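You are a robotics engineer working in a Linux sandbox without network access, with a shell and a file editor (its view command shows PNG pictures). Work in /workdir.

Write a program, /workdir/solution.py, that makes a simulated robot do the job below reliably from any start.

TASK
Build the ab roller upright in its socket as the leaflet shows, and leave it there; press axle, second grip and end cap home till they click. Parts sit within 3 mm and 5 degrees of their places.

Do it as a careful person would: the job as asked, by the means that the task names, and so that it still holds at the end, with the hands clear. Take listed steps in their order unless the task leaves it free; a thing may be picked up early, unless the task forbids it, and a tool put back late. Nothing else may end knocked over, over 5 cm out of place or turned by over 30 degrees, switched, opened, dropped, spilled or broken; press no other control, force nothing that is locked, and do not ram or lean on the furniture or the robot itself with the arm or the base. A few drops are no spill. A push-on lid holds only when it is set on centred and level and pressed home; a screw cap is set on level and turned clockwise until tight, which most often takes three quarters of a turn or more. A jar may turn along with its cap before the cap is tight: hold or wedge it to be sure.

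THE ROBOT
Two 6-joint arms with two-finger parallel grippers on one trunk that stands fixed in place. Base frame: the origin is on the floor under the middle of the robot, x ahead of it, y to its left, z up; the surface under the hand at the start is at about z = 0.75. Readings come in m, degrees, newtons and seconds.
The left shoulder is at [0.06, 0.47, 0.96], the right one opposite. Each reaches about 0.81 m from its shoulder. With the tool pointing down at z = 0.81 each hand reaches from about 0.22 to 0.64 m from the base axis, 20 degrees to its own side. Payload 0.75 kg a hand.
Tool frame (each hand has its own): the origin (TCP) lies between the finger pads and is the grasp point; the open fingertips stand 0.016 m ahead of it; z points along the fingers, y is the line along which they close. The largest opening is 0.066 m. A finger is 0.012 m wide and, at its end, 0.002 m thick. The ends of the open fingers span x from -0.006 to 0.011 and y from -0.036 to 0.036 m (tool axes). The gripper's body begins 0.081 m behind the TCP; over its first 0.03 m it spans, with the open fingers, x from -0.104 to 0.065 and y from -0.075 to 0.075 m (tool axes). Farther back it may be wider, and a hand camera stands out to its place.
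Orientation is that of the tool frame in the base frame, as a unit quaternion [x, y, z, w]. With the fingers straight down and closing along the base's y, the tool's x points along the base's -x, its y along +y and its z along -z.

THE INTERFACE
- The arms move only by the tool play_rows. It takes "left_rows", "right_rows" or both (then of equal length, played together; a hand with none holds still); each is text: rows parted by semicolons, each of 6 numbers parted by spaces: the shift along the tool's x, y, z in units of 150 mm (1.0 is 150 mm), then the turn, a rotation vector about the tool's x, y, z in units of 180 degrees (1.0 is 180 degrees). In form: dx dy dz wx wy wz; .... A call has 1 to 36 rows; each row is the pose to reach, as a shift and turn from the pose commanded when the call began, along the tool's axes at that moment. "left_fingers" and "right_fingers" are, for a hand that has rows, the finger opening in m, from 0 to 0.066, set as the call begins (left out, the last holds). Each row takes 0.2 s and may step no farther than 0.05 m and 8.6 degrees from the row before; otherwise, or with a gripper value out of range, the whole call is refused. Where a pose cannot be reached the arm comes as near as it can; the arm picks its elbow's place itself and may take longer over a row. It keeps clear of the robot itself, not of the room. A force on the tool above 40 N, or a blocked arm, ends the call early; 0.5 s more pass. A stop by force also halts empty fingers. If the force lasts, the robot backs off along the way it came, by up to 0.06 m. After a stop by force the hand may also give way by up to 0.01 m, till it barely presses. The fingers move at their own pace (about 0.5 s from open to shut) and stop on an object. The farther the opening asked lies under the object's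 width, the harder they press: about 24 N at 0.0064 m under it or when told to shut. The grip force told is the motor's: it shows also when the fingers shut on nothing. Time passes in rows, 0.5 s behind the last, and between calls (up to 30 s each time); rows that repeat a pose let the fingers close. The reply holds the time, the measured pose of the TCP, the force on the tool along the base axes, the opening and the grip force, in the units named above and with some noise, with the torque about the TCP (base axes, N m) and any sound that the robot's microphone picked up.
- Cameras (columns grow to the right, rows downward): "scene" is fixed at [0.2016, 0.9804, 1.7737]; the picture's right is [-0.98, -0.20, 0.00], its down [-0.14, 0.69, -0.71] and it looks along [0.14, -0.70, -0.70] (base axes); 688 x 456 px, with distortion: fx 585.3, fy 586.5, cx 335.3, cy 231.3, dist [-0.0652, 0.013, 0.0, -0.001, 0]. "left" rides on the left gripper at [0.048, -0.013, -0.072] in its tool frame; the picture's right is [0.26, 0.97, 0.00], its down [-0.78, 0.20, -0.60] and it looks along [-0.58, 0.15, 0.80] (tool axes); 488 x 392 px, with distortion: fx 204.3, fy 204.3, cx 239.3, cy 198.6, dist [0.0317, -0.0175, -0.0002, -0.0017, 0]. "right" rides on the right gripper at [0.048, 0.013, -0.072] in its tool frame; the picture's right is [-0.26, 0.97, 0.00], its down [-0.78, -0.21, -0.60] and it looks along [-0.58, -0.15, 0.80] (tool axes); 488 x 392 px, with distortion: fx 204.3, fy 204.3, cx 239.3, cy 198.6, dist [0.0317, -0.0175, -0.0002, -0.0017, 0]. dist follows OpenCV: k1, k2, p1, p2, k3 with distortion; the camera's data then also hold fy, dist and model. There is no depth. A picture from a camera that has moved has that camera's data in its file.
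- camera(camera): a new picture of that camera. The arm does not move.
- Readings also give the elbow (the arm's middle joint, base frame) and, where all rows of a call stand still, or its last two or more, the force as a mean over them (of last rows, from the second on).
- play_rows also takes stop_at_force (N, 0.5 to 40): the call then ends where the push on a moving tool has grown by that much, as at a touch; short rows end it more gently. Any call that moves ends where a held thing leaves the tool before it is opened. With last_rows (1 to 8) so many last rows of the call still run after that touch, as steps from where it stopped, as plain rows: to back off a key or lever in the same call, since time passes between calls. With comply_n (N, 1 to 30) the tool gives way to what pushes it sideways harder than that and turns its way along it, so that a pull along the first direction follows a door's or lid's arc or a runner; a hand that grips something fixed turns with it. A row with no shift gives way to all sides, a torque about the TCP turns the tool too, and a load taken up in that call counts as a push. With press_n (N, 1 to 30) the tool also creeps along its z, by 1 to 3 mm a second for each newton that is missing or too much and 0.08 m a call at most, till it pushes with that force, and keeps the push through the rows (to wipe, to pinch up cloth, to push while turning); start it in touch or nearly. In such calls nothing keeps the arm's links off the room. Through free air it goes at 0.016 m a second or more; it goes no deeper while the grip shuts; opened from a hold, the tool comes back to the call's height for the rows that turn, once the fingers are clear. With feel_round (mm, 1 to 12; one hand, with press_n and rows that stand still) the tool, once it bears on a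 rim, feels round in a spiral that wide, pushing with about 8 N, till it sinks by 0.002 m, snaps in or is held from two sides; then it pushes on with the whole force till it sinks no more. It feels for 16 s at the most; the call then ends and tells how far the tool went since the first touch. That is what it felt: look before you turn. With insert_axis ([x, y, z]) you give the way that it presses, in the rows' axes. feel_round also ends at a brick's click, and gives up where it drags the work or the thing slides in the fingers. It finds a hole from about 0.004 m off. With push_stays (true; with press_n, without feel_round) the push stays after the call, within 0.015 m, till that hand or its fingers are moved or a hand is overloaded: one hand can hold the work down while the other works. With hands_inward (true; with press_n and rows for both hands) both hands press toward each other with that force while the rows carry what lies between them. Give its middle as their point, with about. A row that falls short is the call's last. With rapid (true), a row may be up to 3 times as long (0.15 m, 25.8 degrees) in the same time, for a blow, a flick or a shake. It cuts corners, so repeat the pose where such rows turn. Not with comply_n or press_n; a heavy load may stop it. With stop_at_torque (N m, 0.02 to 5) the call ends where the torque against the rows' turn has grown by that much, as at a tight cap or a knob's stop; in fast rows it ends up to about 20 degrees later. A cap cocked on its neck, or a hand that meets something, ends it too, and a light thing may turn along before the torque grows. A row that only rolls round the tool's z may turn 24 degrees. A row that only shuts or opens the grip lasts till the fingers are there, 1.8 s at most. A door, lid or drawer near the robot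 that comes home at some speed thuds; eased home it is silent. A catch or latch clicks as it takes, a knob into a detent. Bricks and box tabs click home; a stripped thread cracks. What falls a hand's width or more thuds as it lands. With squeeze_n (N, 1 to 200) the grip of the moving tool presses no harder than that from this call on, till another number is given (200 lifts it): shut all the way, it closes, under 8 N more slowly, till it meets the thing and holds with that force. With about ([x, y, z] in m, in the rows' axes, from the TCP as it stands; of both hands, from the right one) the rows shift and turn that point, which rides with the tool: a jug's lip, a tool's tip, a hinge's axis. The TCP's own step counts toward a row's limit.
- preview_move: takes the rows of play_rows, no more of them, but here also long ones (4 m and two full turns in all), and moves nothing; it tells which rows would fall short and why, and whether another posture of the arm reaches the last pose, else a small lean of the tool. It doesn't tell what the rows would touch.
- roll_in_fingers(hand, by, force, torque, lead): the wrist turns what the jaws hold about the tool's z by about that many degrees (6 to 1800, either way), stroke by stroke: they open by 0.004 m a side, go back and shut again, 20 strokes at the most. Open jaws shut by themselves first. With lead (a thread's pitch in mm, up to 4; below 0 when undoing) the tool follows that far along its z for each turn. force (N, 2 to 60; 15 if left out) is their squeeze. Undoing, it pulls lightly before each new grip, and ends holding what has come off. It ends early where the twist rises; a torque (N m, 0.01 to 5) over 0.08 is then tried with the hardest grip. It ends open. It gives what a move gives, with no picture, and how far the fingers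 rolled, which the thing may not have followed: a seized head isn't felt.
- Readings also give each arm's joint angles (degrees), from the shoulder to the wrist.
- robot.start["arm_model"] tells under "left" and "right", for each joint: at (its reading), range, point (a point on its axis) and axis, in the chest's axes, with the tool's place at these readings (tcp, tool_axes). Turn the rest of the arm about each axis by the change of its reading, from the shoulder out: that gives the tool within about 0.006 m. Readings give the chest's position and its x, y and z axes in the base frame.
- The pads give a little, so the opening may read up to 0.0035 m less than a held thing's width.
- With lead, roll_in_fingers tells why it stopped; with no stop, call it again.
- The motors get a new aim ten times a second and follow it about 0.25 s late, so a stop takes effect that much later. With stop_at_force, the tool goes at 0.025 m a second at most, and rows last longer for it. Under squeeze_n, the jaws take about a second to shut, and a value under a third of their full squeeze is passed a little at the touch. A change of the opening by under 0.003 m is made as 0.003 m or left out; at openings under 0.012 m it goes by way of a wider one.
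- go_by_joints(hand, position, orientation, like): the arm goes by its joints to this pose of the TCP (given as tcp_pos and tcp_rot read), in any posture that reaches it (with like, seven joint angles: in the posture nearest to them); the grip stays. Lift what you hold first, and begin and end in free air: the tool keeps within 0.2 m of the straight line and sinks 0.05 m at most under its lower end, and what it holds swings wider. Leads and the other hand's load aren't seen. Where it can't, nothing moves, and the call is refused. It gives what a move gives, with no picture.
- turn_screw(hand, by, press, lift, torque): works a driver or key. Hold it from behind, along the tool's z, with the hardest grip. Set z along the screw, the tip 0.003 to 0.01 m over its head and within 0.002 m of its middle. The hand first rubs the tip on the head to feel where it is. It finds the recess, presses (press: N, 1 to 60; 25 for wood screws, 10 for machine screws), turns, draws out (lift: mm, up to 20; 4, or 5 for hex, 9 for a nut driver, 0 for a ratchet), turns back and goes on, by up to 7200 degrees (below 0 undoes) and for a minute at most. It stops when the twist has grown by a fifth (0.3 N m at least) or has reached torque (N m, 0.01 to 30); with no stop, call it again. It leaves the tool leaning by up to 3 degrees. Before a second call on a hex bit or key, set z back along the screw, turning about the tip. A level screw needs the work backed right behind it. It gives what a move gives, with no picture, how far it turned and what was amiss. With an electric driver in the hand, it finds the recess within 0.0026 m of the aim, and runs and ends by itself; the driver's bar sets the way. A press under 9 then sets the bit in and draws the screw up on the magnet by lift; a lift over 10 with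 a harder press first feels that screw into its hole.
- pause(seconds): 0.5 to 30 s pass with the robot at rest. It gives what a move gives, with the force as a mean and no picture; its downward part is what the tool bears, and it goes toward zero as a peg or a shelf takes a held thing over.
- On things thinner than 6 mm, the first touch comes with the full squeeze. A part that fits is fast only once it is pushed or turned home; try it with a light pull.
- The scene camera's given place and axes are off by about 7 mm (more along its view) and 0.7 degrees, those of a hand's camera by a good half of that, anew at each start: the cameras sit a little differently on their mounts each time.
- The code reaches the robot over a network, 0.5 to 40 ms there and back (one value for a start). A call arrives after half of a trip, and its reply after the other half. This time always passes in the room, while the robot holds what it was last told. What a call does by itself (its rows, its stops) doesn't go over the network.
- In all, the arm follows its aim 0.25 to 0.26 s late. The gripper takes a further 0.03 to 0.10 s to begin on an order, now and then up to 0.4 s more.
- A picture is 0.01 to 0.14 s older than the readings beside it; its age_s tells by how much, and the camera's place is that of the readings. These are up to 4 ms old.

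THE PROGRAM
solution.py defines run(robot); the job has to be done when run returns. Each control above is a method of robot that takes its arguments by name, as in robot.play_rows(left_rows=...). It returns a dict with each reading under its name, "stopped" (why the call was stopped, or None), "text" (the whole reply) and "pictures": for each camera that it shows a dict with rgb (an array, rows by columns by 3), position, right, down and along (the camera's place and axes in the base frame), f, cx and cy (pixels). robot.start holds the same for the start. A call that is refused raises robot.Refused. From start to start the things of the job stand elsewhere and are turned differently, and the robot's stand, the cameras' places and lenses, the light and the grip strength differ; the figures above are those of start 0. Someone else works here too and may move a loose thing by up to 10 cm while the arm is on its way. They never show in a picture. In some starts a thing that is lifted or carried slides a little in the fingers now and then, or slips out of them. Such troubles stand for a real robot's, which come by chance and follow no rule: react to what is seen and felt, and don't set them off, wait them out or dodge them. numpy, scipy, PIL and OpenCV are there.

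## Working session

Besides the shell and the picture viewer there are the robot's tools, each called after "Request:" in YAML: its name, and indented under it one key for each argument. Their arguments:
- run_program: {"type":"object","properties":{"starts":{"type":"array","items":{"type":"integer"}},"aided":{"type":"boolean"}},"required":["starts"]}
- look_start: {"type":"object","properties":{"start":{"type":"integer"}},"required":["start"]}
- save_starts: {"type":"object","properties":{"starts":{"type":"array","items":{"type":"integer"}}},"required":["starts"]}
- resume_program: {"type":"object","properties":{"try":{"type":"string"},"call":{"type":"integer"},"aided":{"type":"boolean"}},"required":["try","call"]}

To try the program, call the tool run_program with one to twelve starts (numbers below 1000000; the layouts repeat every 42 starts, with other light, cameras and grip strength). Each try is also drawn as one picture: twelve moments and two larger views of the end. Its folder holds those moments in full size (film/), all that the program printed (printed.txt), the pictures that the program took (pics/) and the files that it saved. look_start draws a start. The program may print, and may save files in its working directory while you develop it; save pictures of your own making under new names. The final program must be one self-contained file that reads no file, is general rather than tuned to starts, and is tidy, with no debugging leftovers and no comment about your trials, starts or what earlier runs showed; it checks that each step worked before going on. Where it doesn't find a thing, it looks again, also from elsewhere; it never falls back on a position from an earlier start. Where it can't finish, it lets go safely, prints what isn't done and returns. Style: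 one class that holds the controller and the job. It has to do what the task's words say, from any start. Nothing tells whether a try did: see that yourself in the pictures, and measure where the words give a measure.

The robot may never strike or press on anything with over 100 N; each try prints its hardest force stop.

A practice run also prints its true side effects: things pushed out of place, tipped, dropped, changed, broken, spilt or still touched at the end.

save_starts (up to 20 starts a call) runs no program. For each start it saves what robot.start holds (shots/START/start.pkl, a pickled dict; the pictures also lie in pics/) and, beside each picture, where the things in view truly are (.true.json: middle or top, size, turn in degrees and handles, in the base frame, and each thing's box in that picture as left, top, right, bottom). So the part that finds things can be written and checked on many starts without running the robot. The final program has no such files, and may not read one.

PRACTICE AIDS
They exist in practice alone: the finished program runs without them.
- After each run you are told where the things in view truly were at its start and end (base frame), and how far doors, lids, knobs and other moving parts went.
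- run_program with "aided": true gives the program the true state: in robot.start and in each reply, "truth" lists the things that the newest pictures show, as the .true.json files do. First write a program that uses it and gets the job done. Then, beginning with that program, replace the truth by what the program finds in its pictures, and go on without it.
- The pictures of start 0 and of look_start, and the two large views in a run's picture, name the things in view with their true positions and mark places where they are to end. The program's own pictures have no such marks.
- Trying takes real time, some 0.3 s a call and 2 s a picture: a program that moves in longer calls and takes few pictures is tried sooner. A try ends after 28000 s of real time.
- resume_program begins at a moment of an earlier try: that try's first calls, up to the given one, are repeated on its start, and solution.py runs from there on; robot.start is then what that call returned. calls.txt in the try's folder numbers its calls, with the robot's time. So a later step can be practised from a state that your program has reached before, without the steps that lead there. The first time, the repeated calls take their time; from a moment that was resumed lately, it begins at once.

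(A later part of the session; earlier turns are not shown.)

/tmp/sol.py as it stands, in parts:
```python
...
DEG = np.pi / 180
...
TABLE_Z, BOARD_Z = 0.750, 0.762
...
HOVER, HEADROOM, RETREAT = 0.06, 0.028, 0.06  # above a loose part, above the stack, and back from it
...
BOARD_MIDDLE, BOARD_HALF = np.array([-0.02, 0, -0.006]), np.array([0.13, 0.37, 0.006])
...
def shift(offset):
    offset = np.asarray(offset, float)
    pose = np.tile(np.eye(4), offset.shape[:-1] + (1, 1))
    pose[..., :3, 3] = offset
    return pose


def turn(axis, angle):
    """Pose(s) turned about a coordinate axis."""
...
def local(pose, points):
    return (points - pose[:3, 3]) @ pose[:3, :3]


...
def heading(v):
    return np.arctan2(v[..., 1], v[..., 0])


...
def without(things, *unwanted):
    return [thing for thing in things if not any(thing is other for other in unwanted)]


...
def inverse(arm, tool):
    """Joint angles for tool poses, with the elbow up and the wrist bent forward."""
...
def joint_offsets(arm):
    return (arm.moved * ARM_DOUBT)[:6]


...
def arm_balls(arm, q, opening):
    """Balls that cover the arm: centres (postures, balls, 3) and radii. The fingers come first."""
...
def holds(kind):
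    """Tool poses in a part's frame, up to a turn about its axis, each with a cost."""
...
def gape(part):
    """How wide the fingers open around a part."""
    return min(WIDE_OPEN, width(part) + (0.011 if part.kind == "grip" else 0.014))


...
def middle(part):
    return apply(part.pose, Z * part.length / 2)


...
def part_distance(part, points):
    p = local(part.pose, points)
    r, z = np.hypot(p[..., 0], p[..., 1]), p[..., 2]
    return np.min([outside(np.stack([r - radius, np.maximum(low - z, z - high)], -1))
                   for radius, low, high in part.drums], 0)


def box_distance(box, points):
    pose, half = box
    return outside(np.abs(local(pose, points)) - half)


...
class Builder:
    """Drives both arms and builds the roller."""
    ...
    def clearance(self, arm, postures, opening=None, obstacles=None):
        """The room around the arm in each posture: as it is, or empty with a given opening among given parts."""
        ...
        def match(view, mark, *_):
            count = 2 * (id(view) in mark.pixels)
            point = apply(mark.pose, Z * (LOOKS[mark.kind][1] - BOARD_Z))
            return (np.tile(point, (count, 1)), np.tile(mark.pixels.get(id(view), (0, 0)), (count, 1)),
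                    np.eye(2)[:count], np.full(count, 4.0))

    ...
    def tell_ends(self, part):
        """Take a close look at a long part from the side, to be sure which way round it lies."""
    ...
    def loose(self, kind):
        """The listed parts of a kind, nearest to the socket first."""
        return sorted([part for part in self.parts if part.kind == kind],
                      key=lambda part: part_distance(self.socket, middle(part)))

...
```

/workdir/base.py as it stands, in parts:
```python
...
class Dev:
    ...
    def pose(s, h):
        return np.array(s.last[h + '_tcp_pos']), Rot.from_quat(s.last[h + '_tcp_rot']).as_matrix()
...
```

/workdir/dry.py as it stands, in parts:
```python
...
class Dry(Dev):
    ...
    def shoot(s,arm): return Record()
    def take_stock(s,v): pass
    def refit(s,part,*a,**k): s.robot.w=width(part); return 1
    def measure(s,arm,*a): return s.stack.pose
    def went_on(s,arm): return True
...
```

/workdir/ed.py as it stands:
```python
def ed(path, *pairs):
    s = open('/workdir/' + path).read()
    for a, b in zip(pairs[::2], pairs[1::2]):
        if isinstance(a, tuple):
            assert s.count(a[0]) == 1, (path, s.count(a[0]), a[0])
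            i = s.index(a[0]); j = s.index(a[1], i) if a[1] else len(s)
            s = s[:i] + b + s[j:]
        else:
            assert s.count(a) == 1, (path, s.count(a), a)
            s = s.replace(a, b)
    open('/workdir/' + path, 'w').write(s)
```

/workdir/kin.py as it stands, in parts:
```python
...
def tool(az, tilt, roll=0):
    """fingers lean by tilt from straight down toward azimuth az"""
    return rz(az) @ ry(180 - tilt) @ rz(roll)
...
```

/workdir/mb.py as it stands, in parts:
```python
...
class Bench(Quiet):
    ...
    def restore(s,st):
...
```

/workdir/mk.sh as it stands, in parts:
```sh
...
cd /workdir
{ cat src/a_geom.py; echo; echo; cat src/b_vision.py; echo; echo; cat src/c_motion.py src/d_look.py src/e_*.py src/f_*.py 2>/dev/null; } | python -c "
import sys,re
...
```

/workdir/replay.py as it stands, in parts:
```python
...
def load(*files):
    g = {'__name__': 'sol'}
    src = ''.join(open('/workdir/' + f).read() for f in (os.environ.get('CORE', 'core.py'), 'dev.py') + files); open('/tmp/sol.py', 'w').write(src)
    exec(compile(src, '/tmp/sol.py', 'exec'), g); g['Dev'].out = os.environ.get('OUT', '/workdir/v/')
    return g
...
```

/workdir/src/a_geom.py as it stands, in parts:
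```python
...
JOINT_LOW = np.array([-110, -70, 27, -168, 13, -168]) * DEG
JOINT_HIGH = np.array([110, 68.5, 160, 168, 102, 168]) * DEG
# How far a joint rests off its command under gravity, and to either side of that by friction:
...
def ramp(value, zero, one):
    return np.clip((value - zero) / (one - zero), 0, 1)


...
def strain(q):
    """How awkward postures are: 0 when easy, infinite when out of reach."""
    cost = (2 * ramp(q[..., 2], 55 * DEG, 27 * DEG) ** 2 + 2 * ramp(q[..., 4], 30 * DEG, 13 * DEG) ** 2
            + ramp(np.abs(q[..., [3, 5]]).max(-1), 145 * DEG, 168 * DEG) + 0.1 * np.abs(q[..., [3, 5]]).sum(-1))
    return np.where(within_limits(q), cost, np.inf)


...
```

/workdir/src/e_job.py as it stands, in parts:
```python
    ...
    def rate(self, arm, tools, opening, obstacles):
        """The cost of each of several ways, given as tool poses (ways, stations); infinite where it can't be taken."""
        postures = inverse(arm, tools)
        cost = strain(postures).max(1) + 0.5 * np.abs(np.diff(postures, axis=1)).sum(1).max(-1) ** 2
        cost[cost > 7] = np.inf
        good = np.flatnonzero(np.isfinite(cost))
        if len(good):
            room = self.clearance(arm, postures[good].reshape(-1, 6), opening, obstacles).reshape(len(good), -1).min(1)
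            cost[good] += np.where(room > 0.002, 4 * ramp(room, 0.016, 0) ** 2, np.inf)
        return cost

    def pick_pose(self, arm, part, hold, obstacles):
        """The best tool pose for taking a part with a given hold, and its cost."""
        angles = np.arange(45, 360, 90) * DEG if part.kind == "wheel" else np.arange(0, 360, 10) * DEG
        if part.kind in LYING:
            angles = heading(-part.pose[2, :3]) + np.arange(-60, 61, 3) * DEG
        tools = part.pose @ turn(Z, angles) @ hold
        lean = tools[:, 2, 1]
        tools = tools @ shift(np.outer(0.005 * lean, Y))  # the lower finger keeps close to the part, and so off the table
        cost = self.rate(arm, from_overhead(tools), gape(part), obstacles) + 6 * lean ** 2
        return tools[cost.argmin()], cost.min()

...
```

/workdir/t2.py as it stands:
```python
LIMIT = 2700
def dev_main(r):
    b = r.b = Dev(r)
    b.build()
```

```bash
cd /workdir && cat > g21.py <<'E'
from mb import *
b=Bench('runs/021_start21'); st=[s for s in b.S if s['what']=='look'][1]; b.restore(st); p=b.loose('grip')[0]
print(b.r.start['arm_model']['right']['range'], joint_offsets(b.arms[1])/DEG)
print([ (q.kind,(local(b.board,middle(q))*1000).round()) for q in b.parts], heading(b.board[:3,0])/DEG, b.board[:3,3])
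for arm in b.arms:
  rows=[]
  for hold,cost in holds('grip'):
    A=np.arange(-75,76,3); tools=p.pose@turn(Z,heading(-p.pose[2,:3])+A*DEG)@hold; tools=tools@shift(np.outer(.005*tools[:,2,1],Y)); q=inverse(arm,tools); qh=inverse(arm,shift(Z*HOVER)@tools)
    for k in np.flatnonzero((q[:,2]>27*DEG)&(q[:,1]<70*DEG)):
        (c,),r=arm_balls(arm,q[k],gape(p)); tip=(c[:,2]-r)[r<.01].min()-(middle(p)[2]-.0165); rest=(c[:,2]-r)[r>=.01].min()-TABLE_Z
        G={'board':box_distance((b.board@shift(BOARD_MIDDLE),BOARD_HALF),c)-r}
        for i,bx in enumerate(b.boxes): G['box%d'%i]=box_distance(bx,c)-r
        for o in without(b.parts,p): G[o.kind+str(id(o)%97)]=part_distance(o,c)-r
        w=min(G,key=lambda k:G[k].min())
        if tip>-.003: rows.append((q[k,1]/DEG,tip*1000,rest*1000,b.clearance(arm,q[k],gape(p),without(b.parts,p))[0]*1000,A[k],np.arccos(-hold[2,2])/DEG,cost,*(q[k,2:]/DEG),*(qh[k,3:]/DEG),w,G[w].argmin(),round(G[w].min()*1000)))
  for r in sorted(rows)[:30]: print(arm.name,np.round(r[:-3],1),r[-3:])
E
python g21.py; ls runs/021_start21 | head -20
```

```text
[[-175.0, 175.0], [-104.0, 70.0], [0.0, 0.0], [2.0, 178.0], [-175.0, 175.0], [-105.0, 126.0], [-175.0, 175.0]] [-0.48  0.14 -0.32  3.28 -1.58 -1.69]
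[('socket', array([-0., -0., 17.])), ('stack', array([ -1.,   0., 121.])), ('wheel', array([ -18., -277.,   14.])), ('wheel', array([ 25., 339.,  15.])), ('spacer', array([-42.,  87.,   8.])), ('cap', array([-136., -188.,    7.])), ('guard', array([-53., -70.,   5.])), ('grip', array([ 181., -115.,    2.]))] 9.0 [0.47 0.04 0.76]
right [  65.1   -2.3   -6.3  -23.8   57.    90.     1.4   54.5   50.5    5.4 -142.9   26.9    9.3 -119.1] ('box2', np.int64(21), -24)
right [ 65.3  -2.3  -6.3 -18.7  57.   90.    1.4  54.2  52.4   6.   34.9  29.2   9.7  58.3] ('box2', np.int64(18), -19)
right [ 65.4  -2.7  -6.2 -32.7  57.  100.    1.5  54.2 -69.    9.1 157.9 -46.6  11.7 135.2] ('box2', np.int64(18), -33)
right [  65.5   -1.9   -3.1  -23.9   54.    90.     1.4   51.7   24.6    9.7 -117.    16.4   14.4 -108.6] ('box2', np.int64(21), -24)
right [ 65.6  -2.2  -5.8 -13.5  57.  100.    1.7  53.7 -60.6   6.8 147.9 -36.1  10.  123.2] ('board', np.int64(17), -13)
right [ 65.7  -1.9  -3.1 -18.9  54.   90.    1.4  51.5  26.7  10.1  60.6  18.   14.7  69.4] ('box2', np.int64(18), -19)
right [  65.7   -1.9   -5.8  -13.6   57.    90.     1.6   53.2   57.4    8.  -151.3   36.6   11.4 -130.3] ('board', np.int64(8), -14)
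right [ 65.8  -2.6  -6.7 -15.3  57.  100.    1.7  53.5 -61.8   7.3 -30.5 -38.1  10.4 -54.5] ('box2', np.int64(21), -15)
right [ 65.8  -2.3  -3.  -30.   54.  100.    1.5  51.4 -45.   12.1 133.5 -32.6  16.  120.7] ('box2', np.int64(18), -30)
right [ 65.9  -1.9  -5.8 -12.1  57.   90.    1.6  52.8  57.6   8.6  28.1  37.9  11.9  48.2] ('board', np.int64(18), -12)
right [ 66.   -1.8  -2.5 -10.2  54.  100.    1.7  51.  -35.2  10.6 122.1 -24.3  14.9 110.9] ('box2', np.int64(18), -10)
right [ 66.1  -2.3  -4.  -30.3  54.  100.    1.5  51.  -45.9  12.6 -45.3 -33.7  16.4 -57.9] ('box2', np.int64(21), -30)
right [  66.1   -1.4   -2.5   -9.4   54.    90.     1.6   50.4   33.7   11.7 -127.7   24.    16.1 -117.7] ('board', np.int64(8), -9)
right [ 66.2  -1.8  -3.5 -15.7  54.  100.    1.7  50.7 -37.   11.  -55.8 -25.9  15.2 -67.2] ('box2', np.int64(21), -16)
right [  66.2   -1.4   -0.5  -20.7   51.    90.     1.4   48.4   15.    14.9 -107.4   11.3   19.9 -103.5] ('box2', np.int64(21), -21)
right [ 66.3  -2.8  -6.4 -13.3  57.  100.    1.3  52.4 -48.6   5.9 135.  -27.3   9.7 113.5] ('board', np.int64(18), -13)
right [66.3 -1.4 -2.6 -7.3 54.  90.   1.6 49.9 34.9 12.2 50.8 25.2 16.5 60.8] ('board', np.int64(17), -7)
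right [ 66.4  -1.4  -0.5 -17.   51.   90.    1.4  48.1  16.5  15.2  70.7  12.5  20.2  74.9] ('box2', np.int64(18), -17)
right [ 66.5  -1.9  -0.5 -23.9  51.  100.    1.5  48.1 -31.6  16.5 119.6 -24.6  21.  112.2] ('box2', np.int64(18), -24)
right [  66.6   -2.5   -6.4  -12.7   57.    90.     1.2   51.3   56.7    9.8 -151.5   39.2   13.  -133.7] ('board', np.int64(21), -13)
right [ 66.7  -1.4   0.   -9.2  51.  100.    1.7  47.6 -24.   15.6 110.4 -18.3  20.3 104.4] ('box2', np.int64(18), -9)
right [ 66.7  -2.4  -3.1  -7.1  54.  100.    1.3  49.5 -26.9  10.4 112.9 -18.5  14.9 104.3] ('board', np.int64(18), -7)
right [ 66.8  -1.9  -1.2 -24.5  51.  100.    1.5  47.7 -32.6  17.  -59.1 -25.6  21.4 -66.5] ('box2', np.int64(21), -25)
right [ 66.9  -2.4  -4.1 -10.3  54.  100.    1.3  49.4 -29.1  10.7 -64.6 -20.3  15.1 -73.7] ('board', np.int64(8), -10)
right [  66.9   -0.9    0.    -5.2   51.    90.     1.6   46.9   22.    16.6 -116.    17.1   21.4 -110.8] ('board', np.int64(8), -5)
right [ 66.9  -2.5  -6.4 -12.7  57.   90.    1.2  50.8  56.7  10.4  28.3  40.1  13.6  45.2] ('board', np.int64(18), -13)
right [ 66.9  -1.4  -0.6 -14.5  51.  100.    1.7  47.4 -25.4  15.8 -67.9 -19.5  20.5 -74.1] ('box2', np.int64(21), -15)
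right [  67.    -2.7   -6.3  -14.    57.    80.     1.2   50.9   70.6   18.4 -164.5   58.6   20.4 -151.7] ('board', np.int64(8), -14)
right [  67.1   -2.    -3.2   -6.6   54.    90.     1.2   48.4   36.    13.4 -130.8   26.9   17.5 -121.3] ('board', np.int64(8), -7)
right [67.1 -0.9  0.  -3.4 51.  90.   1.6 46.4 23.1 17.1 62.6 18.1 21.8 68. ] ('board', np.int64(17), -3)
calls.txt
dev.txt
film
film.png
log.pkl
o001.jpg
o002.jpg
o003.jpg
o004.jpg
o005.jpg
o006.jpg
o007.jpg
o008.jpg
o009.jpg
o010.jpg
o011.jpg
o012.jpg
pics
printed.txt
solution.py
```

```bash
cd /workdir && python - <<'E'
from ed import ed
ed('src/a_geom.py','[110, 68.5, 160','[110, 69.7, 160',
'''    cost = (2 * ramp(q[..., 2], 55 * DEG, 27 * DEG) ** 2 + 2 * ramp(q[..., 4], 30 * DEG, 13 * DEG) ** 2
''','''    cost = (ramp(q[..., 1], 68 * DEG, 70 * DEG) + 2 * ramp(q[..., 2], 55 * DEG, 27 * DEG) ** 2
            + 2 * ramp(q[..., 4], 30 * DEG, 13 * DEG) ** 2
''')
E
./mk.sh dev.py t2.py
cat > g21b.py <<'E'
from mb import *
b=Bench('runs/021_start21')
for st in [s for s in b.S if s['what']=='look']:
    b.restore(st)
    if not b.loose('grip'): print('no grip'); continue
    p=b.loose('grip')[0]
    for arm in b.arms:
        plan=b.plan(p,[(c,arm,h) for h,c in holds('grip')],without(b.parts,p))
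        if plan.cost<np.inf:
            print((middle(p)*1000).round(1),arm.name,round(plan.cost,1),inverse(arm,plan.tool)/DEG,'lean',np.arcsin(plan.tool[2,1])/DEG,'in tool',local(plan.tool,middle(p))*1000, local(p.pose,plan.tool[:3,3])*1000)
        else: print((middle(p)*1000).round(1),arm.name,'-')
E
python g21b.py
```

```text
1607 final.py
[663.6 -50.  766.1] left -
[663.6 -50.  766.1] right 8.4 [  33.06   69.44   38.     11.17   28.26 -105.38] lean -44.99976658229086 in tool [-3.5   3.54 14.  ] [-12.4  -7.4  52. ]
[663.4 -48.8 764.4] left -
[663.4 -48.8 764.4] right -
[663.4 -48.8 764.3] left -
[663.4 -48.8 764.3] right -
[663.1 -49.1 764.5] left -
[663.1 -49.1 764.5] right -
[663.1 -48.9 764.5] left -
[663.1 -48.9 764.5] right -
[663.1 -49.  764.9] left -
[663.1 -49.  764.9] right 8.9 [  33.24   69.59   37.92   10.52   28.1  -104.68] lean -44.99923200952242 in tool [-3.5   3.54 14.  ] [-12.4  -7.4  52. ]
[663.  -49.1 764.8] left -
[663.  -49.1 764.8] right 8.9 [  33.13   69.6    37.93   11.25   28.18 -105.41] lean -44.99989883453834 in tool [-3.5   3.54 14.  ] [-12.4  -7.4  52. ]
[663.  -49.1 765. ] left -
[663.  -49.1 765. ] right -
[663. -49. 765.] left -
[663. -49. 765.] right 8.9 [  33.24   69.55   37.99   10.6    28.08 -104.62] lean -44.999695637720535 in tool [-3.5   3.54 14.  ] [-12.4  -7.4  52. ]
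[662.9 -49.  764.8] left -
[662.9 -49.  764.8] right 9.0 [  33.02   69.69   37.77   12.09   28.36 -105.82] lean -44.99841136062288 in tool [-3.5   3.54 14.  ] [-12.4  -7.4  52. ]
[663.9 -49.1 764.3] left -
[663.9 -49.1 764.3] right -
[663.  -49.5 765.3] left -
[663.  -49.5 765.3] right 8.1 [32.78 69.62 37.78 10.32 28.19 75.1 ] lean 44.99638721472588 in tool [ 9.5  -3.54 14.  ] [-12.4  -7.4  58. ]
```

```bash
cd /workdir && cat > g21.py <<'E'
from mb import *
b=Bench('runs/021_start21'); st=[s for s in b.S if s['what']=='look'][1]; b.restore(st); p=b.loose('grip')[0]
arm=b.arms[1]
rows=[]
for hold,cost in holds('grip'):
    A=np.arange(-75,76,1.5); tools=p.pose@turn(Z,heading(-p.pose[2,:3])+A*DEG)@hold; tools=tools@shift(np.outer(.005*tools[:,2,1],Y)); q=inverse(arm,tools); qh=inverse(arm,shift(Z*HOVER)@tools)
    for k in np.flatnonzero((q[:,2]>27*DEG)&(q[:,1]<70.5*DEG)&(q[:,4]>13*DEG)):
        (c,),r=arm_balls(arm,q[k],gape(p)); tip=(c[:,2]-r)[r<.01].min()-(middle(p)[2]-.0165); rest=(c[:,2]-r)[r>=.01].min()-TABLE_Z
        G={'board':box_distance((b.board@shift(BOARD_MIDDLE),BOARD_HALF),c)-r,'table':np.where(r<.01,.011+4*(c[:,2]-TABLE_Z),c[:,2]-TABLE_Z)-r}
        for i,bx in enumerate(b.boxes): G['box%d'%i]=box_distance(bx,c)-r
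        for o in without(b.parts,p): G[o.kind+str(id(o)%97)]=part_distance(o,c)-r
        w=min(G,key=lambda k:G[k].min()); cl=b.clearance(arm,q[k],gape(p),without(b.parts,p))[0]*1000
        if cl>-2: rows.append((q[k,1]/DEG,tip*1000,rest*1000,cl,A[k],np.arccos(-hold[2,2])/DEG,cost,*(q[k,2:]/DEG),*(qh[k,2:]/DEG),w,int(G[w].argmin()),round(G[w].min()*1000)))
for r in sorted(rows)[:30]: print(arm.name,np.round(r[:-3],1),r[-3:])
E
python g21.py
```

```text
right [67.7 -0.7  1.2 -1.3 49.5 90.   1.6 44.4 19.3 19.8 66.4 46.  15.6 24.6 70.5] ('board', 17, -1)
right [ 68.1  -1.8   0.5  -0.6  49.5 100.    1.3  44.1 -16.1  18.5 101.3  45.9 -12.8  23.4  97.8] ('board', 17, -1)
right [  68.1   -0.4    2.3   -1.    48.    90.     1.6   42.7   15.6   22.2 -109.5   44.1   12.8   27.2 -106.5] ('board', 8, -1)
right [68.3 -1.6 -0.7 -0.7 51.  90.   1.2 44.1 25.3 18.7 59.6 46.1 20.3 23.3 65. ] ('table', 15, -1)
right [68.4 -0.4  2.3  0.7 48.  90.   1.6 42.1 16.4 22.6 69.3 43.6 13.6 27.6 72.5] ('board', 17, 1)
right [  68.6   -1.4    0.5   -0.9   49.5   90.     1.2   42.7   20.7   20.9 -115.5   44.4   16.9   25.6 -111.4] ('board', 8, -1)
right [ 68.7  -1.6   1.6   0.7  48.  100.    1.3  41.9 -14.3  21.5  99.3  43.5 -11.7  26.4  96.4] ('table', 9, 1)
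right [  68.9   -0.1    3.5    1.    46.5   90.     1.6   40.2   13.4   25.2 -107.3   41.4   11.2   30.4 -104.9] ('board', 8, 1)
right [68.9 -1.4  0.5  0.5 49.5 90.   1.2 42.  21.5 21.4 63.5 43.7 17.7 26.1 67.6] ('table', 15, 0)
right [69.2 -0.1  3.5  2.8 46.5 90.   1.6 39.6 14.1 25.7 71.6 40.8 11.9 30.8 74.1] ('board', 17, 3)
right [  69.3   -1.1    1.6    1.    48.    90.     1.2   40.3   17.7   23.7 -112.5   41.9   14.8   28.6 -109.2] ('board', 8, 1)
right [ 69.6  -1.4   2.8   1.6  46.5 100.    1.3  39.3 -12.9  24.6  97.6  40.8 -10.8  29.6  95.2] ('table', 9, 2)
right [69.7 -1.1  1.6  1.6 48.  90.   1.2 39.6 18.4 24.3 66.6 41.2 15.5 29.1 69.9] ('table', 15, 2)
right [ 69.7  -1.4   2.1  -0.4  46.5 100.    1.3  39.2 -13.9  24.7 -81.2  40.7 -11.7  29.7 -83.6] ('board', 8, 0)
right [  69.7   -2.2    1.4   -1.7   46.5   90.     1.    39.    12.3   25.6 -105.9   40.4   10.4   30.6 -103.8] ('table', 0, -2)
right [  69.9    0.1    4.7    3.1   45.    90.     1.6   37.4   11.6   28.4 -105.5   38.4    9.9   33.7 -103.6] ('board', 8, 3)
right [70.  -2.2  1.4 -1.7 46.5 90.   1.  38.3 13.1 26.  73.  39.8 11.1 31.  75.2] ('table', 10, -2)
right [  70.2   -0.9    2.8    2.8   46.5   90.     1.2   37.7   15.3   26.8 -110.    39.    13.    31.8 -107.4] ('table', 6, 3)
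right [70.2  0.1  4.6  4.6 45.  90.   1.6 36.7 12.2 28.9 73.6 37.7 10.5 34.1 75.6] ('table', 15, 5)
right [  70.5   -1.2    1.2   -1.5   49.5   80.     1.4   39.    40.8   29.2 -134.6   41.    35.8   33.  -128.8] ('board', 8, -1)
```

```bash
cd /workdir && python - <<'E'
from ed import ed
ed('src/e_job.py','np.arange(-60, 61, 3)','np.arange(-54, 55, 2)',
'np.where(room > 0.002, 4 * ramp(room, 0.016, 0) ** 2, np.inf)','np.where(room > 0, 4 * ramp(room, 0.016, 0) ** 2 + 3 * ramp(room, 0.002, 0), np.inf)')
E
./mk.sh dev.py t2.py; python g21b.py | grep right
python - <<'E'
from ed import ed
ed('/workdir/dry.py',"    def take_stock(s,v): pass\n","    def take_stock(s,v): pass\n    def tell_ends(s,part): pose=part.pose; Builder.tell_ends(s,part); part.pose=pose\n")
E
(timeout 500 python dry.py 21 20 0 2 3 5 6 24 25 26 27 28 > /tmp/d1.txt 2>&1 &) ; timeout 500 python dry.py 29 30 31 32 33 34 35 36 37 38 39; sleep 15; cat /tmp/d1.txt
```

```text
1607 final.py
[663.6 -50.  766.1] right 8.0 [32.44 69.08 39.26 13.07 26.55 72.42] lean 45.99975828892202 in tool [ 9.5 -3.6 14. ] [-12.31  -7.58  58.  ]
[663.4 -48.8 764.4] right 8.8 [32.47 69.53 38.69 13.46 26.73 72.32] lean 45.999778145779686 in tool [ 9.5 -3.6 14. ] [-12.31  -7.57  58.  ]
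[663.4 -48.8 764.3] right 8.9 [32.3  69.68 38.4  14.63 27.04 71.29] lean 45.99703139347423 in tool [ 9.5 -3.6 14. ] [-12.31  -7.57  58.  ]
[663.1 -49.1 764.5] right 8.8 [32.47 69.34 39.05 13.48 26.54 72.41] lean 45.999520463001296 in tool [ 9.5 -3.6 14. ] [-12.31  -7.57  58.  ]
[663.1 -48.9 764.5] right 8.9 [32.12 69.66 38.42 15.95 27.26 70.09] lean 45.99102368891846 in tool [ 9.5 -3.6 14. ] [-12.31  -7.57  58.  ]
[663.1 -49.  764.9] right 8.5 [32.63 69.22 39.21 12.39 26.36 73.14] lean 45.999204722965224 in tool [ 9.5 -3.6 14. ] [-12.31  -7.57  58.  ]
[663.  -49.1 764.8] right 8.5 [32.52 69.24 39.19 13.16 26.47 72.38] lean 45.999895240104436 in tool [ 9.5 -3.6 14. ] [-12.31  -7.57  58.  ]
[663.  -49.1 765. ] right 8.6 [32.3  69.38 38.9  14.71 26.86 71.39] lean 45.99560598016123 in tool [ 9.5 -3.6 14. ] [-12.31  -7.57  58.  ]
[663. -49. 765.] right 8.5 [32.62 69.17 39.28 12.47 26.34 73.2 ] lean 45.99968482369378 in tool [ 9.5 -3.6 14. ] [-12.31  -7.57  58.  ]
[662.9 -49.  764.8] right 8.7 [32.41 69.33 39.03 14.02 26.66 71.95] lean 45.99835491741669 in tool [ 9.5 -3.6 14. ] [-12.31  -7.57  58.  ]
[663.9 -49.1 764.3] right 8.9 [32.57 69.54 38.67 12.35 26.58 73.45] lean 45.99989362139987 in tool [ 9.5 -3.6 14. ] [-12.31  -7.57  58.  ]
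[663.  -49.5 765.3] right 8.2 [ 34.71  69.43  39.24 -15.05  25.44  99.28] lean 45.996258859861115 in tool [26.14 -3.6   8.92] [-11.84  -7.09  72.7 ]
29 ok 735s cpu21 ax:R70/0.5 w30,0.7 gu:L45/2.9 wh:L45/2.2 sp:L45/2.6 wh:R40/0.6 gu:R35/0.5 gr:R60/0.7 ca:R30/0.4
30 ok 774s cpu21 ax:L70/0.4 gu:L35/0.9 >(inf) sp:L30/0.3 wh:L40/0.7 sp:L30/0.4 wh:R40/0.4 gu:R40/1.4 gr:L90/2.1 ca:L35/0.7
31 ok 769s cpu26 ax:R70/1.3 gu:R40/0.9 >(7) gr:L50/1.4 >(inf) sp:L30/0.5 wh:L40/0.6 sp:L30/0.4 wh:R40/0.6 gu:L40/0.8 gr:L70/0.7 w29,0.9 ca:L30/0.7
32 ok 750s cpu24 ax:R70/0.4 gu:L35/0.4 >(inf) sp:L35/0.7 wh:R40/0.7 sp:L30/0.6 wh:L40/0.4 gu:L35/0.3 gr:R70/0.8 w32,0.9 ca:R30/0.5
33 ok 737s cpu23 ax:R70/0.4 gu:R35/0.6 wh:R40/0.7 sp:L30/0.4 wh:L40/0.4 gu:L40/0.8 gr:L50/2.0 ca:R30/0.4
34 ok 760s cpu21 ax:R70/0.4 gu:L35/0.6 >(6) gr:L110/2.5 wh:R40/0.7 sp:L40/2.0 wh:L40/0.6 gu:R40/1.2 gr:L70/0.5 ca:R45/2.5
35 ok 723s cpu20 ax:R70/0.4 gu:R35/0.5 wh:L45/1.5 sp:R35/0.8 wh:R40/0.5 gu:L40/4.3 gr:L60/1.3 ca:R30/0.3
36 ok 799s cpu23 ax:R70/1.4 gu:R35/0.8 >(9) sp:L30/0.1 wh:R40/0.5 sp:R30/0.5 wh:R40/0.8 gu:R30/1.5 gr:R70/0.5 ca:R10/3.2
37 ok 707s cpu23 ax:R70/0.4 w30,0.7 gu:R35/0.6 wh:L40/0.8 sp:R30/0.3 w17,0.6 wh:R40/0.5 gu:R35/0.2 gr:R50/1.2 ca:R30/0.3
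38 ok 722s cpu23 ax:R70/0.4 gu:R35/0.6 wh:L40/0.6 sp:R30/0.3 wh:R40/0.6 gu:L40/0.7 gr:R70/0.4 w31,1.0 ca:R30/0.3
39 ok 751s cpu23 ax:L70/1.4 gu:R35/0.5 wh:L40/1.3 sp:L30/0.5 wh:R40/0.5 gu:L40/1.0 gr:L90/4.7 w32,0.9 ca:R40/1.4
21 ok 720s cpu20 ax:R70/0.4 gu:L35/0.4 >none wh:R40/0.6 sp:L40/2.3 wh:L40/0.4 gu:R40/0.8 >(7) gr:R80/6.5 gr:R70/0.4 ca:L40/1.0
20 ok 775s cpu24 ax:R70/0.4 gu:L35/0.5 >(12) gr:L70/2.4 >(inf) sp:L30/0.3 wh:L40/0.6 sp:L30/0.3 wh:R40/0.4 gu:R40/2.0 gr:L70/0.4 ca:R40/1.4
0 ok 747s cpu20 ax:R70/0.4 w22,0.5 gu:L35/0.7 >(inf) sp:L35/0.6 wh:R40/0.6 sp:L35/1.2 wh:L40/0.5 gu:R35/0.6 gr:R80/4.6 ca:R35/0.8
2 ok 831s cpu27 ax:R70/0.5 gu:L35/0.7 >(5) gr:R80/2.9 >(inf) sp:L35/1.5 wh:L40/0.6 sp:L30/0.4 wh:R40/1.5 gu:L35/0.4 gr:R80/1.0 ca:L30/0.4
3 ok 721s cpu17 ax:R70/0.4 gu:R35/0.5 wh:L40/0.7 sp:L40/1.5 wh:R40/0.4 gu:R35/0.3 gr:L70/2.1 ca:R40/1.1
5 ok 916s cpu28 ax:R70/0.5 w29,0.7 gu:R35/0.7 >(7) gr:R60/1.3 >(inf) gu:L35/0.1 wh:R40/0.7 sp:R30/0.4 >(inf) wh:L40/0.3 wh:R40/0.5 gu:R35/0.7 gr:R70/0.5 ca:R30/0.4
6 ok 782s cpu26 ax:R70/0.5 gu:R35/1.3 >(inf) sp:L30/0.5 wh:L40/0.5 sp:R30/0.3 wh:R40/0.6 gu:L40/0.7 gr:R90/1.4 ca:R30/0.4
24 ok 740s cpu25 ax:L70/0.4 w30,0.8 gu:L35/0.6 >(6) sp:L30/0.3 wh:L40/0.8 sp:L30/0.6 wh:R40/1.0 gu:L35/0.4 gr:R50/3.8 ca:L30/0.1
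25 ok 781s cpu22 ax:R70/0.5 gu:L35/0.6 >(inf) gr:L70/2.0 wh:L40/0.7 sp:L40/2.0 wh:R45/1.3 gu:L35/0.4 gr:L70/1.1 ca:L30/0.2
26 ok 782s cpu28 ax:R70/0.4 gu:R35/0.6 >(inf) sp:R30/0.2 wh:R40/0.6 sp:R30/0.4 wh:L40/0.5 gu:L35/0.3 gr:R50/1.8 ca:R30/0.4Traceback (most recent call last):
  File "<stdin>", line 2, in <module>
  File "/workdir/ed.py", line 2, in ed
    s = open('/workdir/' + path).read()
        ~~~~^^^^^^^^^^^^^^^^^^^^
FileNotFoundError: [Errno 2] No such file or directory: '/workdir//workdir/dry.py'
```

Request:
run_program:
  starts: [20,21,0,2,3,5,6,24]
  aided: true

```text
start 20: the program ran to its end; ended at 1477 s after 635 calls; force stops 0; side effects: none; picture: runs/022_start20/film.png
truly, at the start (base frame, m): hand guard middle [0.488, 0.121, 0.768], turned -80.0 degrees; roller wheel middle [0.358, 0.272, 0.776], turned -16.0 degrees; wheel spacer middle [0.419, 0.096, 0.77], turned 36.0 degrees; roller wheel middle [0.531, -0.266, 0.776], turned 108.0 degrees; hand guard middle [0.456, -0.07, 0.768], turned -2.0 degrees; roller axle middle [0.331, 0.027, 0.78], turned -175.0 degrees; bare roller grip middle [0.55, 0.041, 0.778], turned -93.0 degrees; grip end cap middle [0.509, -0.132, 0.769], turned 121.0 degrees; capped roller grip middle [0.442, 0.032, 0.812], turned -85.0 degrees; ab roller board middle [0.422, 0.03, 0.773], turned -85.0 degrees
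truly, at the end (base frame, m): hand guard middle [0.442, 0.032, 0.868], turned -56.0 degrees; roller wheel middle [0.442, 0.032, 0.888], turned -158.0 degrees; roller wheel middle [0.442, 0.031, 0.932], turned -130.0 degrees; hand guard middle [0.442, 0.031, 0.952], turned -61.0 degrees; bare roller grip middle [0.442, 0.032, 1.008], turned -66.0 degrees; grip end cap middle [0.442, 0.032, 1.053], turned 85.0 degrees

start 21: the program ran to its end; ended at 2021 s after 833 calls; force stops 0; side effects: none; picture: runs/022_start21/film.png
truly, at the start (base frame, m): hand guard middle [0.516, 0.102, 0.768], turned 4.0 degrees; roller wheel middle [0.444, 0.369, 0.776], turned -129.0 degrees; wheel spacer middle [0.412, 0.111, 0.77], turned -60.0 degrees; roller wheel middle [0.488, -0.247, 0.776], turned 101.0 degrees; hand guard middle [0.442, -0.093, 0.768], turned -118.0 degrees; roller axle middle [0.356, 0.02, 0.78], turned -172.0 degrees; bare roller grip middle [0.661, -0.058, 0.766], turned -140.0 degrees; grip end cap middle [0.359, -0.174, 0.769], turned 113.0 degrees; capped roller grip middle [0.466, 0.031, 0.812], turned -82.0 degrees; ab roller board middle [0.446, 0.028, 0.773], turned -82.0 degrees
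truly, at the end (base frame, m): roller wheel middle [0.465, 0.031, 0.932], turned 134.0 degrees; wheel spacer middle [0.466, 0.031, 0.91], turned -12.0 degrees; roller wheel middle [0.466, 0.031, 0.888], turned -130.0 degrees; hand guard middle [0.466, 0.031, 0.952], turned 163.0 degrees; roller axle middle [0.466, 0.031, 0.911], turned -14.0 degrees; bare roller grip middle [0.672, -0.049, 0.766], turned -142.0 degrees; grip end cap middle [0.359, -0.174, 0.769], turned 113.0 degrees

start 0: the program ran to its end; ended at 1142 s after 487 calls; force stops 0; side effects: none; picture: runs/022_start0/film.png
truly, at the start (base frame, m): hand guard middle [0.529, 0.064, 0.768], turned -100.0 degrees; roller wheel middle [0.525, 0.312, 0.776], turned 61.0 degrees; wheel spacer middle [0.405, -0.015, 0.77], turned 20.0 degrees; roller wheel middle [0.433, -0.368, 0.776], turned -169.0 degrees; hand guard middle [0.398, -0.135, 0.768], turned -122.0 degrees; roller axle middle [0.353, -0.006, 0.78], turned 170.0 degrees; bare roller grip middle [0.576, -0.092, 0.775], turned 69.0 degrees; grip end cap middle [0.329, -0.196, 0.769], turned 61.0 degrees; capped roller grip middle [0.461, -0.031, 0.812], turned -100.0 degrees; ab roller board middle [0.441, -0.027, 0.773], turned -100.0 degrees
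truly, at the end (base frame, m): hand guard middle [0.461, -0.031, 0.868], turned -82.0 degrees; roller wheel middle [0.461, -0.03, 0.932], turned 129.0 degrees; wheel spacer middle [0.461, -0.031, 0.91], turned -21.0 degrees; roller wheel middle [0.461, -0.031, 0.888], turned -27.0 degrees; hand guard middle [0.461, -0.03, 0.952], turned -164.0 degrees; bare roller grip middle [0.461, -0.031, 1.008], turned 33.0 degrees; grip end cap middle [0.461, -0.031, 1.053], turned -178.0 degrees

start 2: the program ran to its end; ended at 1225 s after 528 calls; force stops 0; side effects: none; picture: runs/022_start2/film.png
truly, at the start (base frame, m): hand guard middle [0.417, 0.278, 0.768], turned 147.0 degrees; roller wheel middle [0.411, 0.424, 0.776], turned -81.0 degrees; wheel spacer middle [0.387, 0.081, 0.77], turned 23.0 degrees; roller wheel middle [0.577, -0.255, 0.776], turned -50.0 degrees; hand guard middle [0.407, -0.008, 0.768], turned 62.0 degrees; roller axle middle [0.328, 0.06, 0.78], turned -168.0 degrees; bare roller grip middle [0.536, 0.002, 0.778], turned 49.0 degrees; grip end cap middle [0.387, -0.093, 0.769], turned -151.0 degrees; capped roller grip middle [0.438, 0.078, 0.812], turned -78.0 degrees; ab roller board middle [0.418, 0.074, 0.773], turned -78.0 degrees
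truly, at the end (base frame, m): hand guard middle [0.438, 0.078, 0.952], turned -117.0 degrees; roller wheel middle [0.438, 0.078, 0.888], turned 112.0 degrees; roller wheel middle [0.438, 0.077, 0.932], turned 58.0 degrees; hand guard middle [0.438, 0.077, 0.868], turned -27.0 degrees; bare roller grip middle [0.438, 0.078, 1.008], turned -167.0 degrees; grip end cap middle [0.438, 0.078, 1.053], turned -177.0 degrees

start 3: the program ran to its end; ended at 1169 s after 494 calls; force stops 0; side effects: none; picture: runs/022_start3/film.png
truly, at the start (base frame, m): hand guard middle [0.495, -0.171, 0.768], turned -80.0 degrees; roller wheel middle [0.306, 0.3, 0.776], turned 51.0 degrees; wheel spacer middle [0.422, 0.113, 0.77], turned -43.0 degrees; roller wheel middle [0.506, -0.335, 0.776], turned 100.0 degrees; hand guard middle [0.411, -0.174, 0.768], turned 42.0 degrees; roller axle middle [0.298, -0.008, 0.78], turned -167.0 degrees; bare roller grip middle [0.583, 0.098, 0.766], turned 167.0 degrees; grip end cap middle [0.392, -0.105, 0.769], turned -82.0 degrees; capped roller grip middle [0.407, 0.013, 0.812], turned -77.0 degrees; ab roller board middle [0.387, 0.008, 0.773], turned -77.0 degrees; ab roller leaflet middle [0.72, 0.082, 0.883], turned -75.0 degrees
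truly, at the end (base frame, m): hand guard middle [0.407, 0.012, 0.952], turned -116.0 degrees; roller wheel middle [0.407, 0.012, 0.888], turned -75.0 degrees; wheel spacer middle [0.407, 0.013, 0.91], turned 23.0 degrees; roller wheel middle [0.406, 0.012, 0.932], turned -130.0 degrees; hand guard middle [0.407, 0.013, 0.868], turned -54.0 degrees; bare roller grip middle [0.407, 0.012, 1.008], turned 41.0 degrees; grip end cap middle [0.407, 0.012, 1.053], turned -161.0 degrees

start 5: the program ran to its end; ended at 1265 s after 556 calls; force stops 0; side effects: none; picture: runs/022_start5/film.png
truly, at the start (base frame, m): hand guard middle [0.485, -0.075, 0.768], turned -99.0 degrees; roller wheel middle [0.417, 0.163, 0.776], turned 19.0 degrees; wheel spacer middle [0.391, -0.05, 0.77], turned 80.0 degrees; roller wheel middle [0.383, -0.493, 0.776], turned 96.0 degrees; hand guard middle [0.379, -0.271, 0.768], turned -99.0 degrees; roller axle middle [0.311, -0.149, 0.78], turned 171.0 degrees; bare roller grip middle [0.545, -0.084, 0.778], turned -32.0 degrees; grip end cap middle [0.298, -0.277, 0.769], turned -114.0 degrees; capped roller grip middle [0.42, -0.171, 0.812], turned -99.0 degrees; ab roller board middle [0.4, -0.168, 0.773], turned -99.0 degrees; ab roller leaflet middle [0.706, -0.231, 0.883], turned -97.0 degrees
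truly, at the end (base frame, m): hand guard middle [0.42, -0.17, 0.952], turned -8.0 degrees; roller wheel middle [0.42, -0.171, 0.932], turned -117.0 degrees; wheel spacer middle [0.42, -0.17, 0.91], turned 141.0 degrees; roller wheel middle [0.42, -0.17, 0.888], turned -100.0 degrees; bare roller grip middle [0.42, -0.17, 1.008], turned 50.0 degrees; grip end cap middle [0.42, -0.171, 1.053], turned 169.0 degrees

start 6: the program ran to its end; ended at 1111 s after 495 calls; force stops 0; side effects: none; picture: runs/022_start6/film.png
truly, at the start (base frame, m): hand guard middle [0.413, 0.031, 0.768], turned -90.0 degrees; roller wheel middle [0.427, 0.214, 0.776], turned -158.0 degrees; wheel spacer middle [0.306, -0.041, 0.77], turned 32.0 degrees; roller wheel middle [0.416, -0.378, 0.776], turned 69.0 degrees; hand guard middle [0.357, -0.161, 0.768], turned 77.0 degrees; roller axle middle [0.253, -0.07, 0.78], turned -180.0 degrees; bare roller grip middle [0.469, -0.177, 0.778], turned -83.0 degrees; grip end cap middle [0.259, -0.317, 0.769], turned 0.0 degrees; capped roller grip middle [0.364, -0.075, 0.812], turned -90.0 degrees; ab roller board middle [0.344, -0.075, 0.773], turned -90.0 degrees; ab roller leaflet middle [0.676, -0.031, 0.883], turned -90.0 degrees
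truly, at the end (base frame, m): hand guard middle [0.364, -0.074, 0.952], turned -15.0 degrees; roller wheel middle [0.364, -0.074, 0.888], turned -63.0 degrees; wheel spacer middle [0.364, -0.074, 0.91], turned -135.0 degrees; roller wheel middle [0.364, -0.075, 0.932], turned 33.0 degrees; hand guard middle [0.364, -0.074, 0.868], turned -15.0 degrees; bare roller grip middle [0.364, -0.074, 1.008], turned -139.0 degrees; grip end cap middle [0.364, -0.074, 1.053], turned -59.0 degrees

start 24: the program ran to its end; ended at 1351 s after 582 calls; force stops 0; side effects: none; picture: runs/022_start24/film.png
truly, at the start (base frame, m): hand guard middle [0.354, 0.207, 0.768], turned 3.0 degrees; roller wheel middle [0.355, 0.362, 0.776], turned 36.0 degrees; wheel spacer middle [0.339, 0.104, 0.77], turned 82.0 degrees; roller wheel middle [0.514, -0.208, 0.776], turned 65.0 degrees; hand guard middle [0.412, -0.021, 0.768], turned -77.0 degrees; roller axle middle [0.303, 0.066, 0.78], turned -167.0 degrees; bare roller grip middle [0.517, 0.044, 0.778], turned 19.0 degrees; grip end cap middle [0.355, -0.132, 0.769], turned 103.0 degrees; capped roller grip middle [0.412, 0.087, 0.812], turned -77.0 degrees; ab roller board middle [0.392, 0.082, 0.773], turned -77.0 degrees; ab roller leaflet middle [0.726, 0.08, 0.883], turned -83.0 degrees
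truly, at the end (base frame, m): hand guard middle [0.412, 0.086, 0.952], turned 75.0 degrees; roller wheel middle [0.411, 0.087, 0.888], turned -20.0 degrees; wheel spacer middle [0.412, 0.087, 0.91], turned -8.0 degrees; roller wheel middle [0.412, 0.086, 0.932], turned 147.0 degrees; hand guard middle [0.412, 0.086, 0.868], turned -158.0 degrees; bare roller grip middle [0.412, 0.086, 1.008], turned 130.0 degrees; grip end cap middle [0.412, 0.086, 1.053], turned 116.0 degrees
```

```bash
cd /workdir && python sm.py runs/022*
```

```text
022_start0 ends[0.85 0.63] #89 ax:R70/0.4 15N* =6.7(0.80) #141 gu:L40/0.9 =0.2(0.81) ends[0.97 0.73] >sp #206 sp:L35/0.6 #227 wh:R40/0.6 =0.1(0.91) #270 sp:L40/1.3 =0.1(0.75) #308 wh:L40/0.5 =-0.0(0.90) #349 gu:R35/0.6 =-0.2(0.78) #390 gr:R80/4.6 slid#411[-1, -1, 4, 0, 3, 2] 18N* =-0.2(0.95) #442 ca:R35/0.8 21N* =0.1(0.83) |The roller is built and stands in its socket. |real 1341 cpu 112 mem 469
022_start2 ends[0.71 0.59] #87 ax:R70/0.5 18N* =3.6(0.78) #130 gu:L35/0.6 =0.2(0.76) ends[0.97 0.74] >gr #197 gr:R80/2.8 >sp #217 sp:L35/1.3 #237 wh:L40/0.6 slid#254[4, 0, 5, 0, 0, 0] =-0.0(0.89) #288 sp:L30/0.4 =0.1(0.73) #335 wh:R40/1.3 slid#351[3, 0, 4, 0, 0, 0] =0.1(0.82) #381 gu:L35/0.4 =0.2(0.79) #423 gr:R80/0.9 24N* =-0.3(0.93) #477 ca:L30/0.4 18N* =-0.4(0.91) |The roller is built and stands in its socket. |real 1461 cpu 116 mem 479
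022_start20 ends[0.79 0.59] #83 ax:R70/0.4 slid#101[1, 0, 5, 0, 2, 0] 18N* =0.9(0.69) #132 gu:L35/0.5 
   !!#145 the left arm stopped short: stopped in row 5 (left hand): the held thing left the tool; the commanded pose is now the me
   #169 gu:L35/0.5 =0.8(0.63) ends[0.82 0.67] >gr #233 gr:L70/2.5 
   !!#244 the left arm stopped short: stopped in row 5 (left hand): the held thing left the tool; the commanded pose is now the me
   ends[0.85 0.71] >gr #277 gr:L60/2.7 >sp #296 sp:L30/0.3 #317 wh:L40/0.6 
   !!#330 the left arm stopped short: stopped in row 7 (left hand): the held thing left the tool; the commanded pose is now the me
   ends[0.98 0.79] #359 wh:L40/0.6 =-0.0(0.86) #406 sp:L35/0.8 =0.2(0.71) #449 wh:R40/0.4 =0.3(0.88) #492 gu:R40/2.0 =-0.3(0.80) #538 gr:L70/0.5 21N* =0.4(0.80) #594 ca:R40/1.3 18N* =-0.1(0.71) |The roller is built and stands in its socket. |real 1672 cpu 156 mem 456
022_start21 ends[0.65 0.48] #86 ax:R70/0.5 12N* =2.3(0.65) #138 gu:L35/0.4 =0.3(0.80) ends[0.96 0.8 ] >gr-none #205 wh:R40/0.6 =0.3(0.88) #246 sp:L40/2.3 =0.1(0.74) #290 wh:L40/0.4 
   !!#302 the left arm stopped short: stopped in row 11 (left hand): the held thing left the tool; the commanded pose is now the m
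   #332 wh:L40/0.4 slid#348[2, 0, 5, 0, -1, 0] =0.1(0.85) #380 gu:R40/0.8 =0.1(0.83) ends[0.97 0.81] >gr #433 gr:R90/8.2 
   !!#443 the right arm stopped short: out of reach
   ends[0.81 0.97] >gr #477 gr:R90/8.4 
   !!#487 the right arm stopped short: out of reach
   ends[0.97 0.84] >gr #525 gr:R90/8.3 
   !!#535 the right arm stopped short: out of reach
   ends[0.96 0.77] >gr #567 gr:R90/8.3 
   !!#577 the right arm stopped short: out of reach
   ends[0.96 0.79] >gr #611 gr:R100/9.0 
   !!#621 the right arm stopped short: out of reach
   ends[0.95 0.79] >gr #653 gr:R90/14.1 
   !!#663 the right arm stopped short: out of reach
   ends[0.96 0.79] >gr-none 
   !!#696 the grip cannot be got at
   ends[0.97 0.85] >gr-none 
   !!#727 the grip cannot be got at
   ends[0.94 0.82] >gr-none 
   !!#763 the grip cannot be got at
   ends[0.96 0.82] >gr-none 
   !!#793 the grip cannot be got at
   ends[0.95 0.81] >gr-none 
   !!#829 the grip cannot be got at
   |Not done. Still to be fitted: grip, cap |real 1960 cpu 194 mem 501
022_start24 ends[0.82 0.6 ] #82 ax:L70/0.4 18N =1.1(0.77) PUSH 18N* =2.7(0.73) #163 gu:L35/0.6 =0.3(0.78) ends[0.98 0.77] >sp #240 sp:L30/0.3 #264 wh:L40/0.8 =0.1(0.89) #307 sp:L30/0.7 =0.6(0.68) #353 wh:R40/0.9 
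   !!#366 the right arm stopped short: stopped in row 7 (right hand): the held thing left the tool; the commanded pose is now the 
   #392 wh:R40/0.9 =0.2(0.91) #438 gu:L35/0.4 =-0.1(0.76) ends[0.97 0.88] #486 gr:R50/3.3 slid#502[0, 0, 4, 0, 1, 0] slid#509[5, -1, 2, 0, 2, 0] 18N* =-0.3(0.90) #536 ca:L30/0.1 18N* =-0.7(0.83) |The roller is built and stands in its socket. |real 1534 cpu 123 mem 458
022_start3 ends[0.73 0.6 ] #85 ax:R70/0.4 15N* =-1.8(0.65) #137 gu:R35/0.5 =0.2(0.79) ends[0.97 0.79] #204 wh:L40/0.7 =0.3(0.86) #256 sp:L40/1.6 =-0.1(0.71) #301 wh:R40/0.4 =0.3(0.92) #348 gu:R35/0.3 =0.0(0.80) #389 gr:L70/1.7 21N* =0.2(0.95) #442 ca:R40/1.1 24N* =0.1(0.88) |The roller is built and stands in its socket. |real 1381 cpu 115 mem 474
022_start5 ends[0.62 0.52] #80 ax:R70/0.5 18N* =-0.2(0.77) #138 gu:R35/0.7 =-0.0(0.71) ends[0.97 0.8 ] >gr #206 gr:R60/1.4 >gu #233 gu:L35/0.1 #259 wh:R40/0.7 =-0.2(0.86) #300 sp:R30/0.4 =0.4(0.69) >wh #346 wh:L40/0.3 #372 wh:R40/0.3 =0.2(0.90) #413 gu:R35/0.7 =-0.0(0.80) #454 gr:R70/0.5 15N* =-0.2(0.97) #500 ca:R30/0.4 18N* =-0.3(0.88) |The roller is built and stands in its socket. |real 1509 cpu 116 mem 474
022_start6 ends[0.78 0.59] #79 ax:R70/0.5 18N* =5.8(0.73) #127 gu:R30/1.4 =0.2(0.77) ends[0.96 0.79] >sp #195 sp:L30/0.4 #216 wh:L40/0.5 =-0.1(0.87) #259 sp:R30/0.2 =-0.1(0.70) #300 wh:R40/0.6 =0.2(0.92) #347 gu:L40/0.7 =-0.3(0.82) #400 gr:R90/1.5 18N* =0.2(0.87) #446 ca:R30/0.4 18N* =-0.1(0.92) |The roller is built and stands in its socket. |real 1336 cpu 112 mem 457
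```

```bash
cd /workdir && python - <<'E'
import pickle,numpy as np,re
L=pickle.load(open('runs/022_start21/log.pkl','rb'))
for k in list(range(439,446))+[487,535,621,663]:
    n,kw,rep,_=L[k]
    t=rep.get('text','')
    lines=[l for l in t.split('\n') if not re.match(r'(left_|right_|chest|t:)',l)]
    print(k,n,rep.get('right_joint angles'),rep.get('right_tcp_pos'),rep.get('right_ft_force'),' '.join(lines)[:420])
E
grep -n "^#43[0-9]\|#44[0-5]" runs/022_start21/dev.txt | cut -c1-220
```

```text
439 play_rows [32.8, 65.7, 0.0, 40.4, 9.2, 30.4, 75.0] [0.6598, -0.0641, 0.8025] [-10.6, -6.6, 2.7] right joints allow a turn about the tool's z of: [100.0, -250.0]
440 play_rows [32.8, 67.6, 0.0, 37.6, 10.7, 28.3, 73.8] [0.6675, -0.0568, 0.8042] [-8.8, -5.9, 15.9] right joints allow a turn about the tool's z of: [100.0, -250.0]
441 play_rows [32.8, 67.5, 0.0, 38.2, 11.1, 27.5, 73.4] [0.6677, -0.0565, 0.8039] [-6.8, -4.6, 23.5] right joints allow a turn about the tool's z of: [100.0, -250.0]
442 play_rows [32.9, 67.1, 0.0, 39.0, 10.5, 26.9, 73.8] [0.6671, -0.0569, 0.8035] [8.2, 3.8, 28.1] right hand out of reach, approached as far as the arm can: row 1 (row 1: joint 2 at its end (1 is at the shoulder); short by 0.009 m and 1.0 degrees) right joints allow a turn about the tool's z of: [100.0, -240.0]
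443 go_by_joints [33.0, 67.2, 0.0, 38.8, 10.4, 26.9, 73.9] [0.6676, -0.0561, 0.8045] [4.3, 2.6, 1.6] 
444 play_rows [33.0, 67.2, 0.0, 38.8, 10.4, 26.9, 73.9] [0.6676, -0.0561, 0.8046] [5.9, 3.2, 1.2] left joints allow a turn about the tool's z of: [170.0, -170.0]
445 play_rows [33.0, 66.8, 0.0, 38.9, 10.4, 26.6, 73.9] [0.6686, -0.0554, 0.8088] [9.4, 5.2, 0.1] right joints allow a turn about the tool's z of: [100.0, -250.0]
487 go_by_joints [32.9, 67.5, 0.0, 38.1, 11.3, 27.5, 73.6] [0.6674, -0.055, 0.8046] [-2.5, -1.4, 0.4] 
535 go_by_joints [32.9, 67.8, 0.0, 37.4, 11.0, 27.7, 73.6] [0.6687, -0.0552, 0.8049] [12.5, 8.0, 0.2] 
621 go_by_joints [34.8, 67.2, 0.0, 40.1, -17.1, 22.2, 101.0] [0.6812, -0.065, 0.8083] [4.3, 4.0, -0.2] 
663 go_by_joints [32.9, 67.8, 0.0, 40.7, 18.2, 19.2, 66.8] [0.6737, -0.049, 0.8044] [0.9, 0.8, 1.8] 
129:#433 detour grip [663.  -49.3 765.9] ax [ 41.1 -48.9  -0.5] 9.331 11.21 ('right', np.float64(8.2), np.float64(1.3), array([-0.04, -0.26,  0.02]))
130:#433 pick grip [663.  -49.3 765.9] ax [ 41.1 -48.9  -0.5] right 8.161 90 [32.23 69.27 38.92 15.06 27.   70.69]
134:#443 trouble the right arm stopped short: out of reach
```

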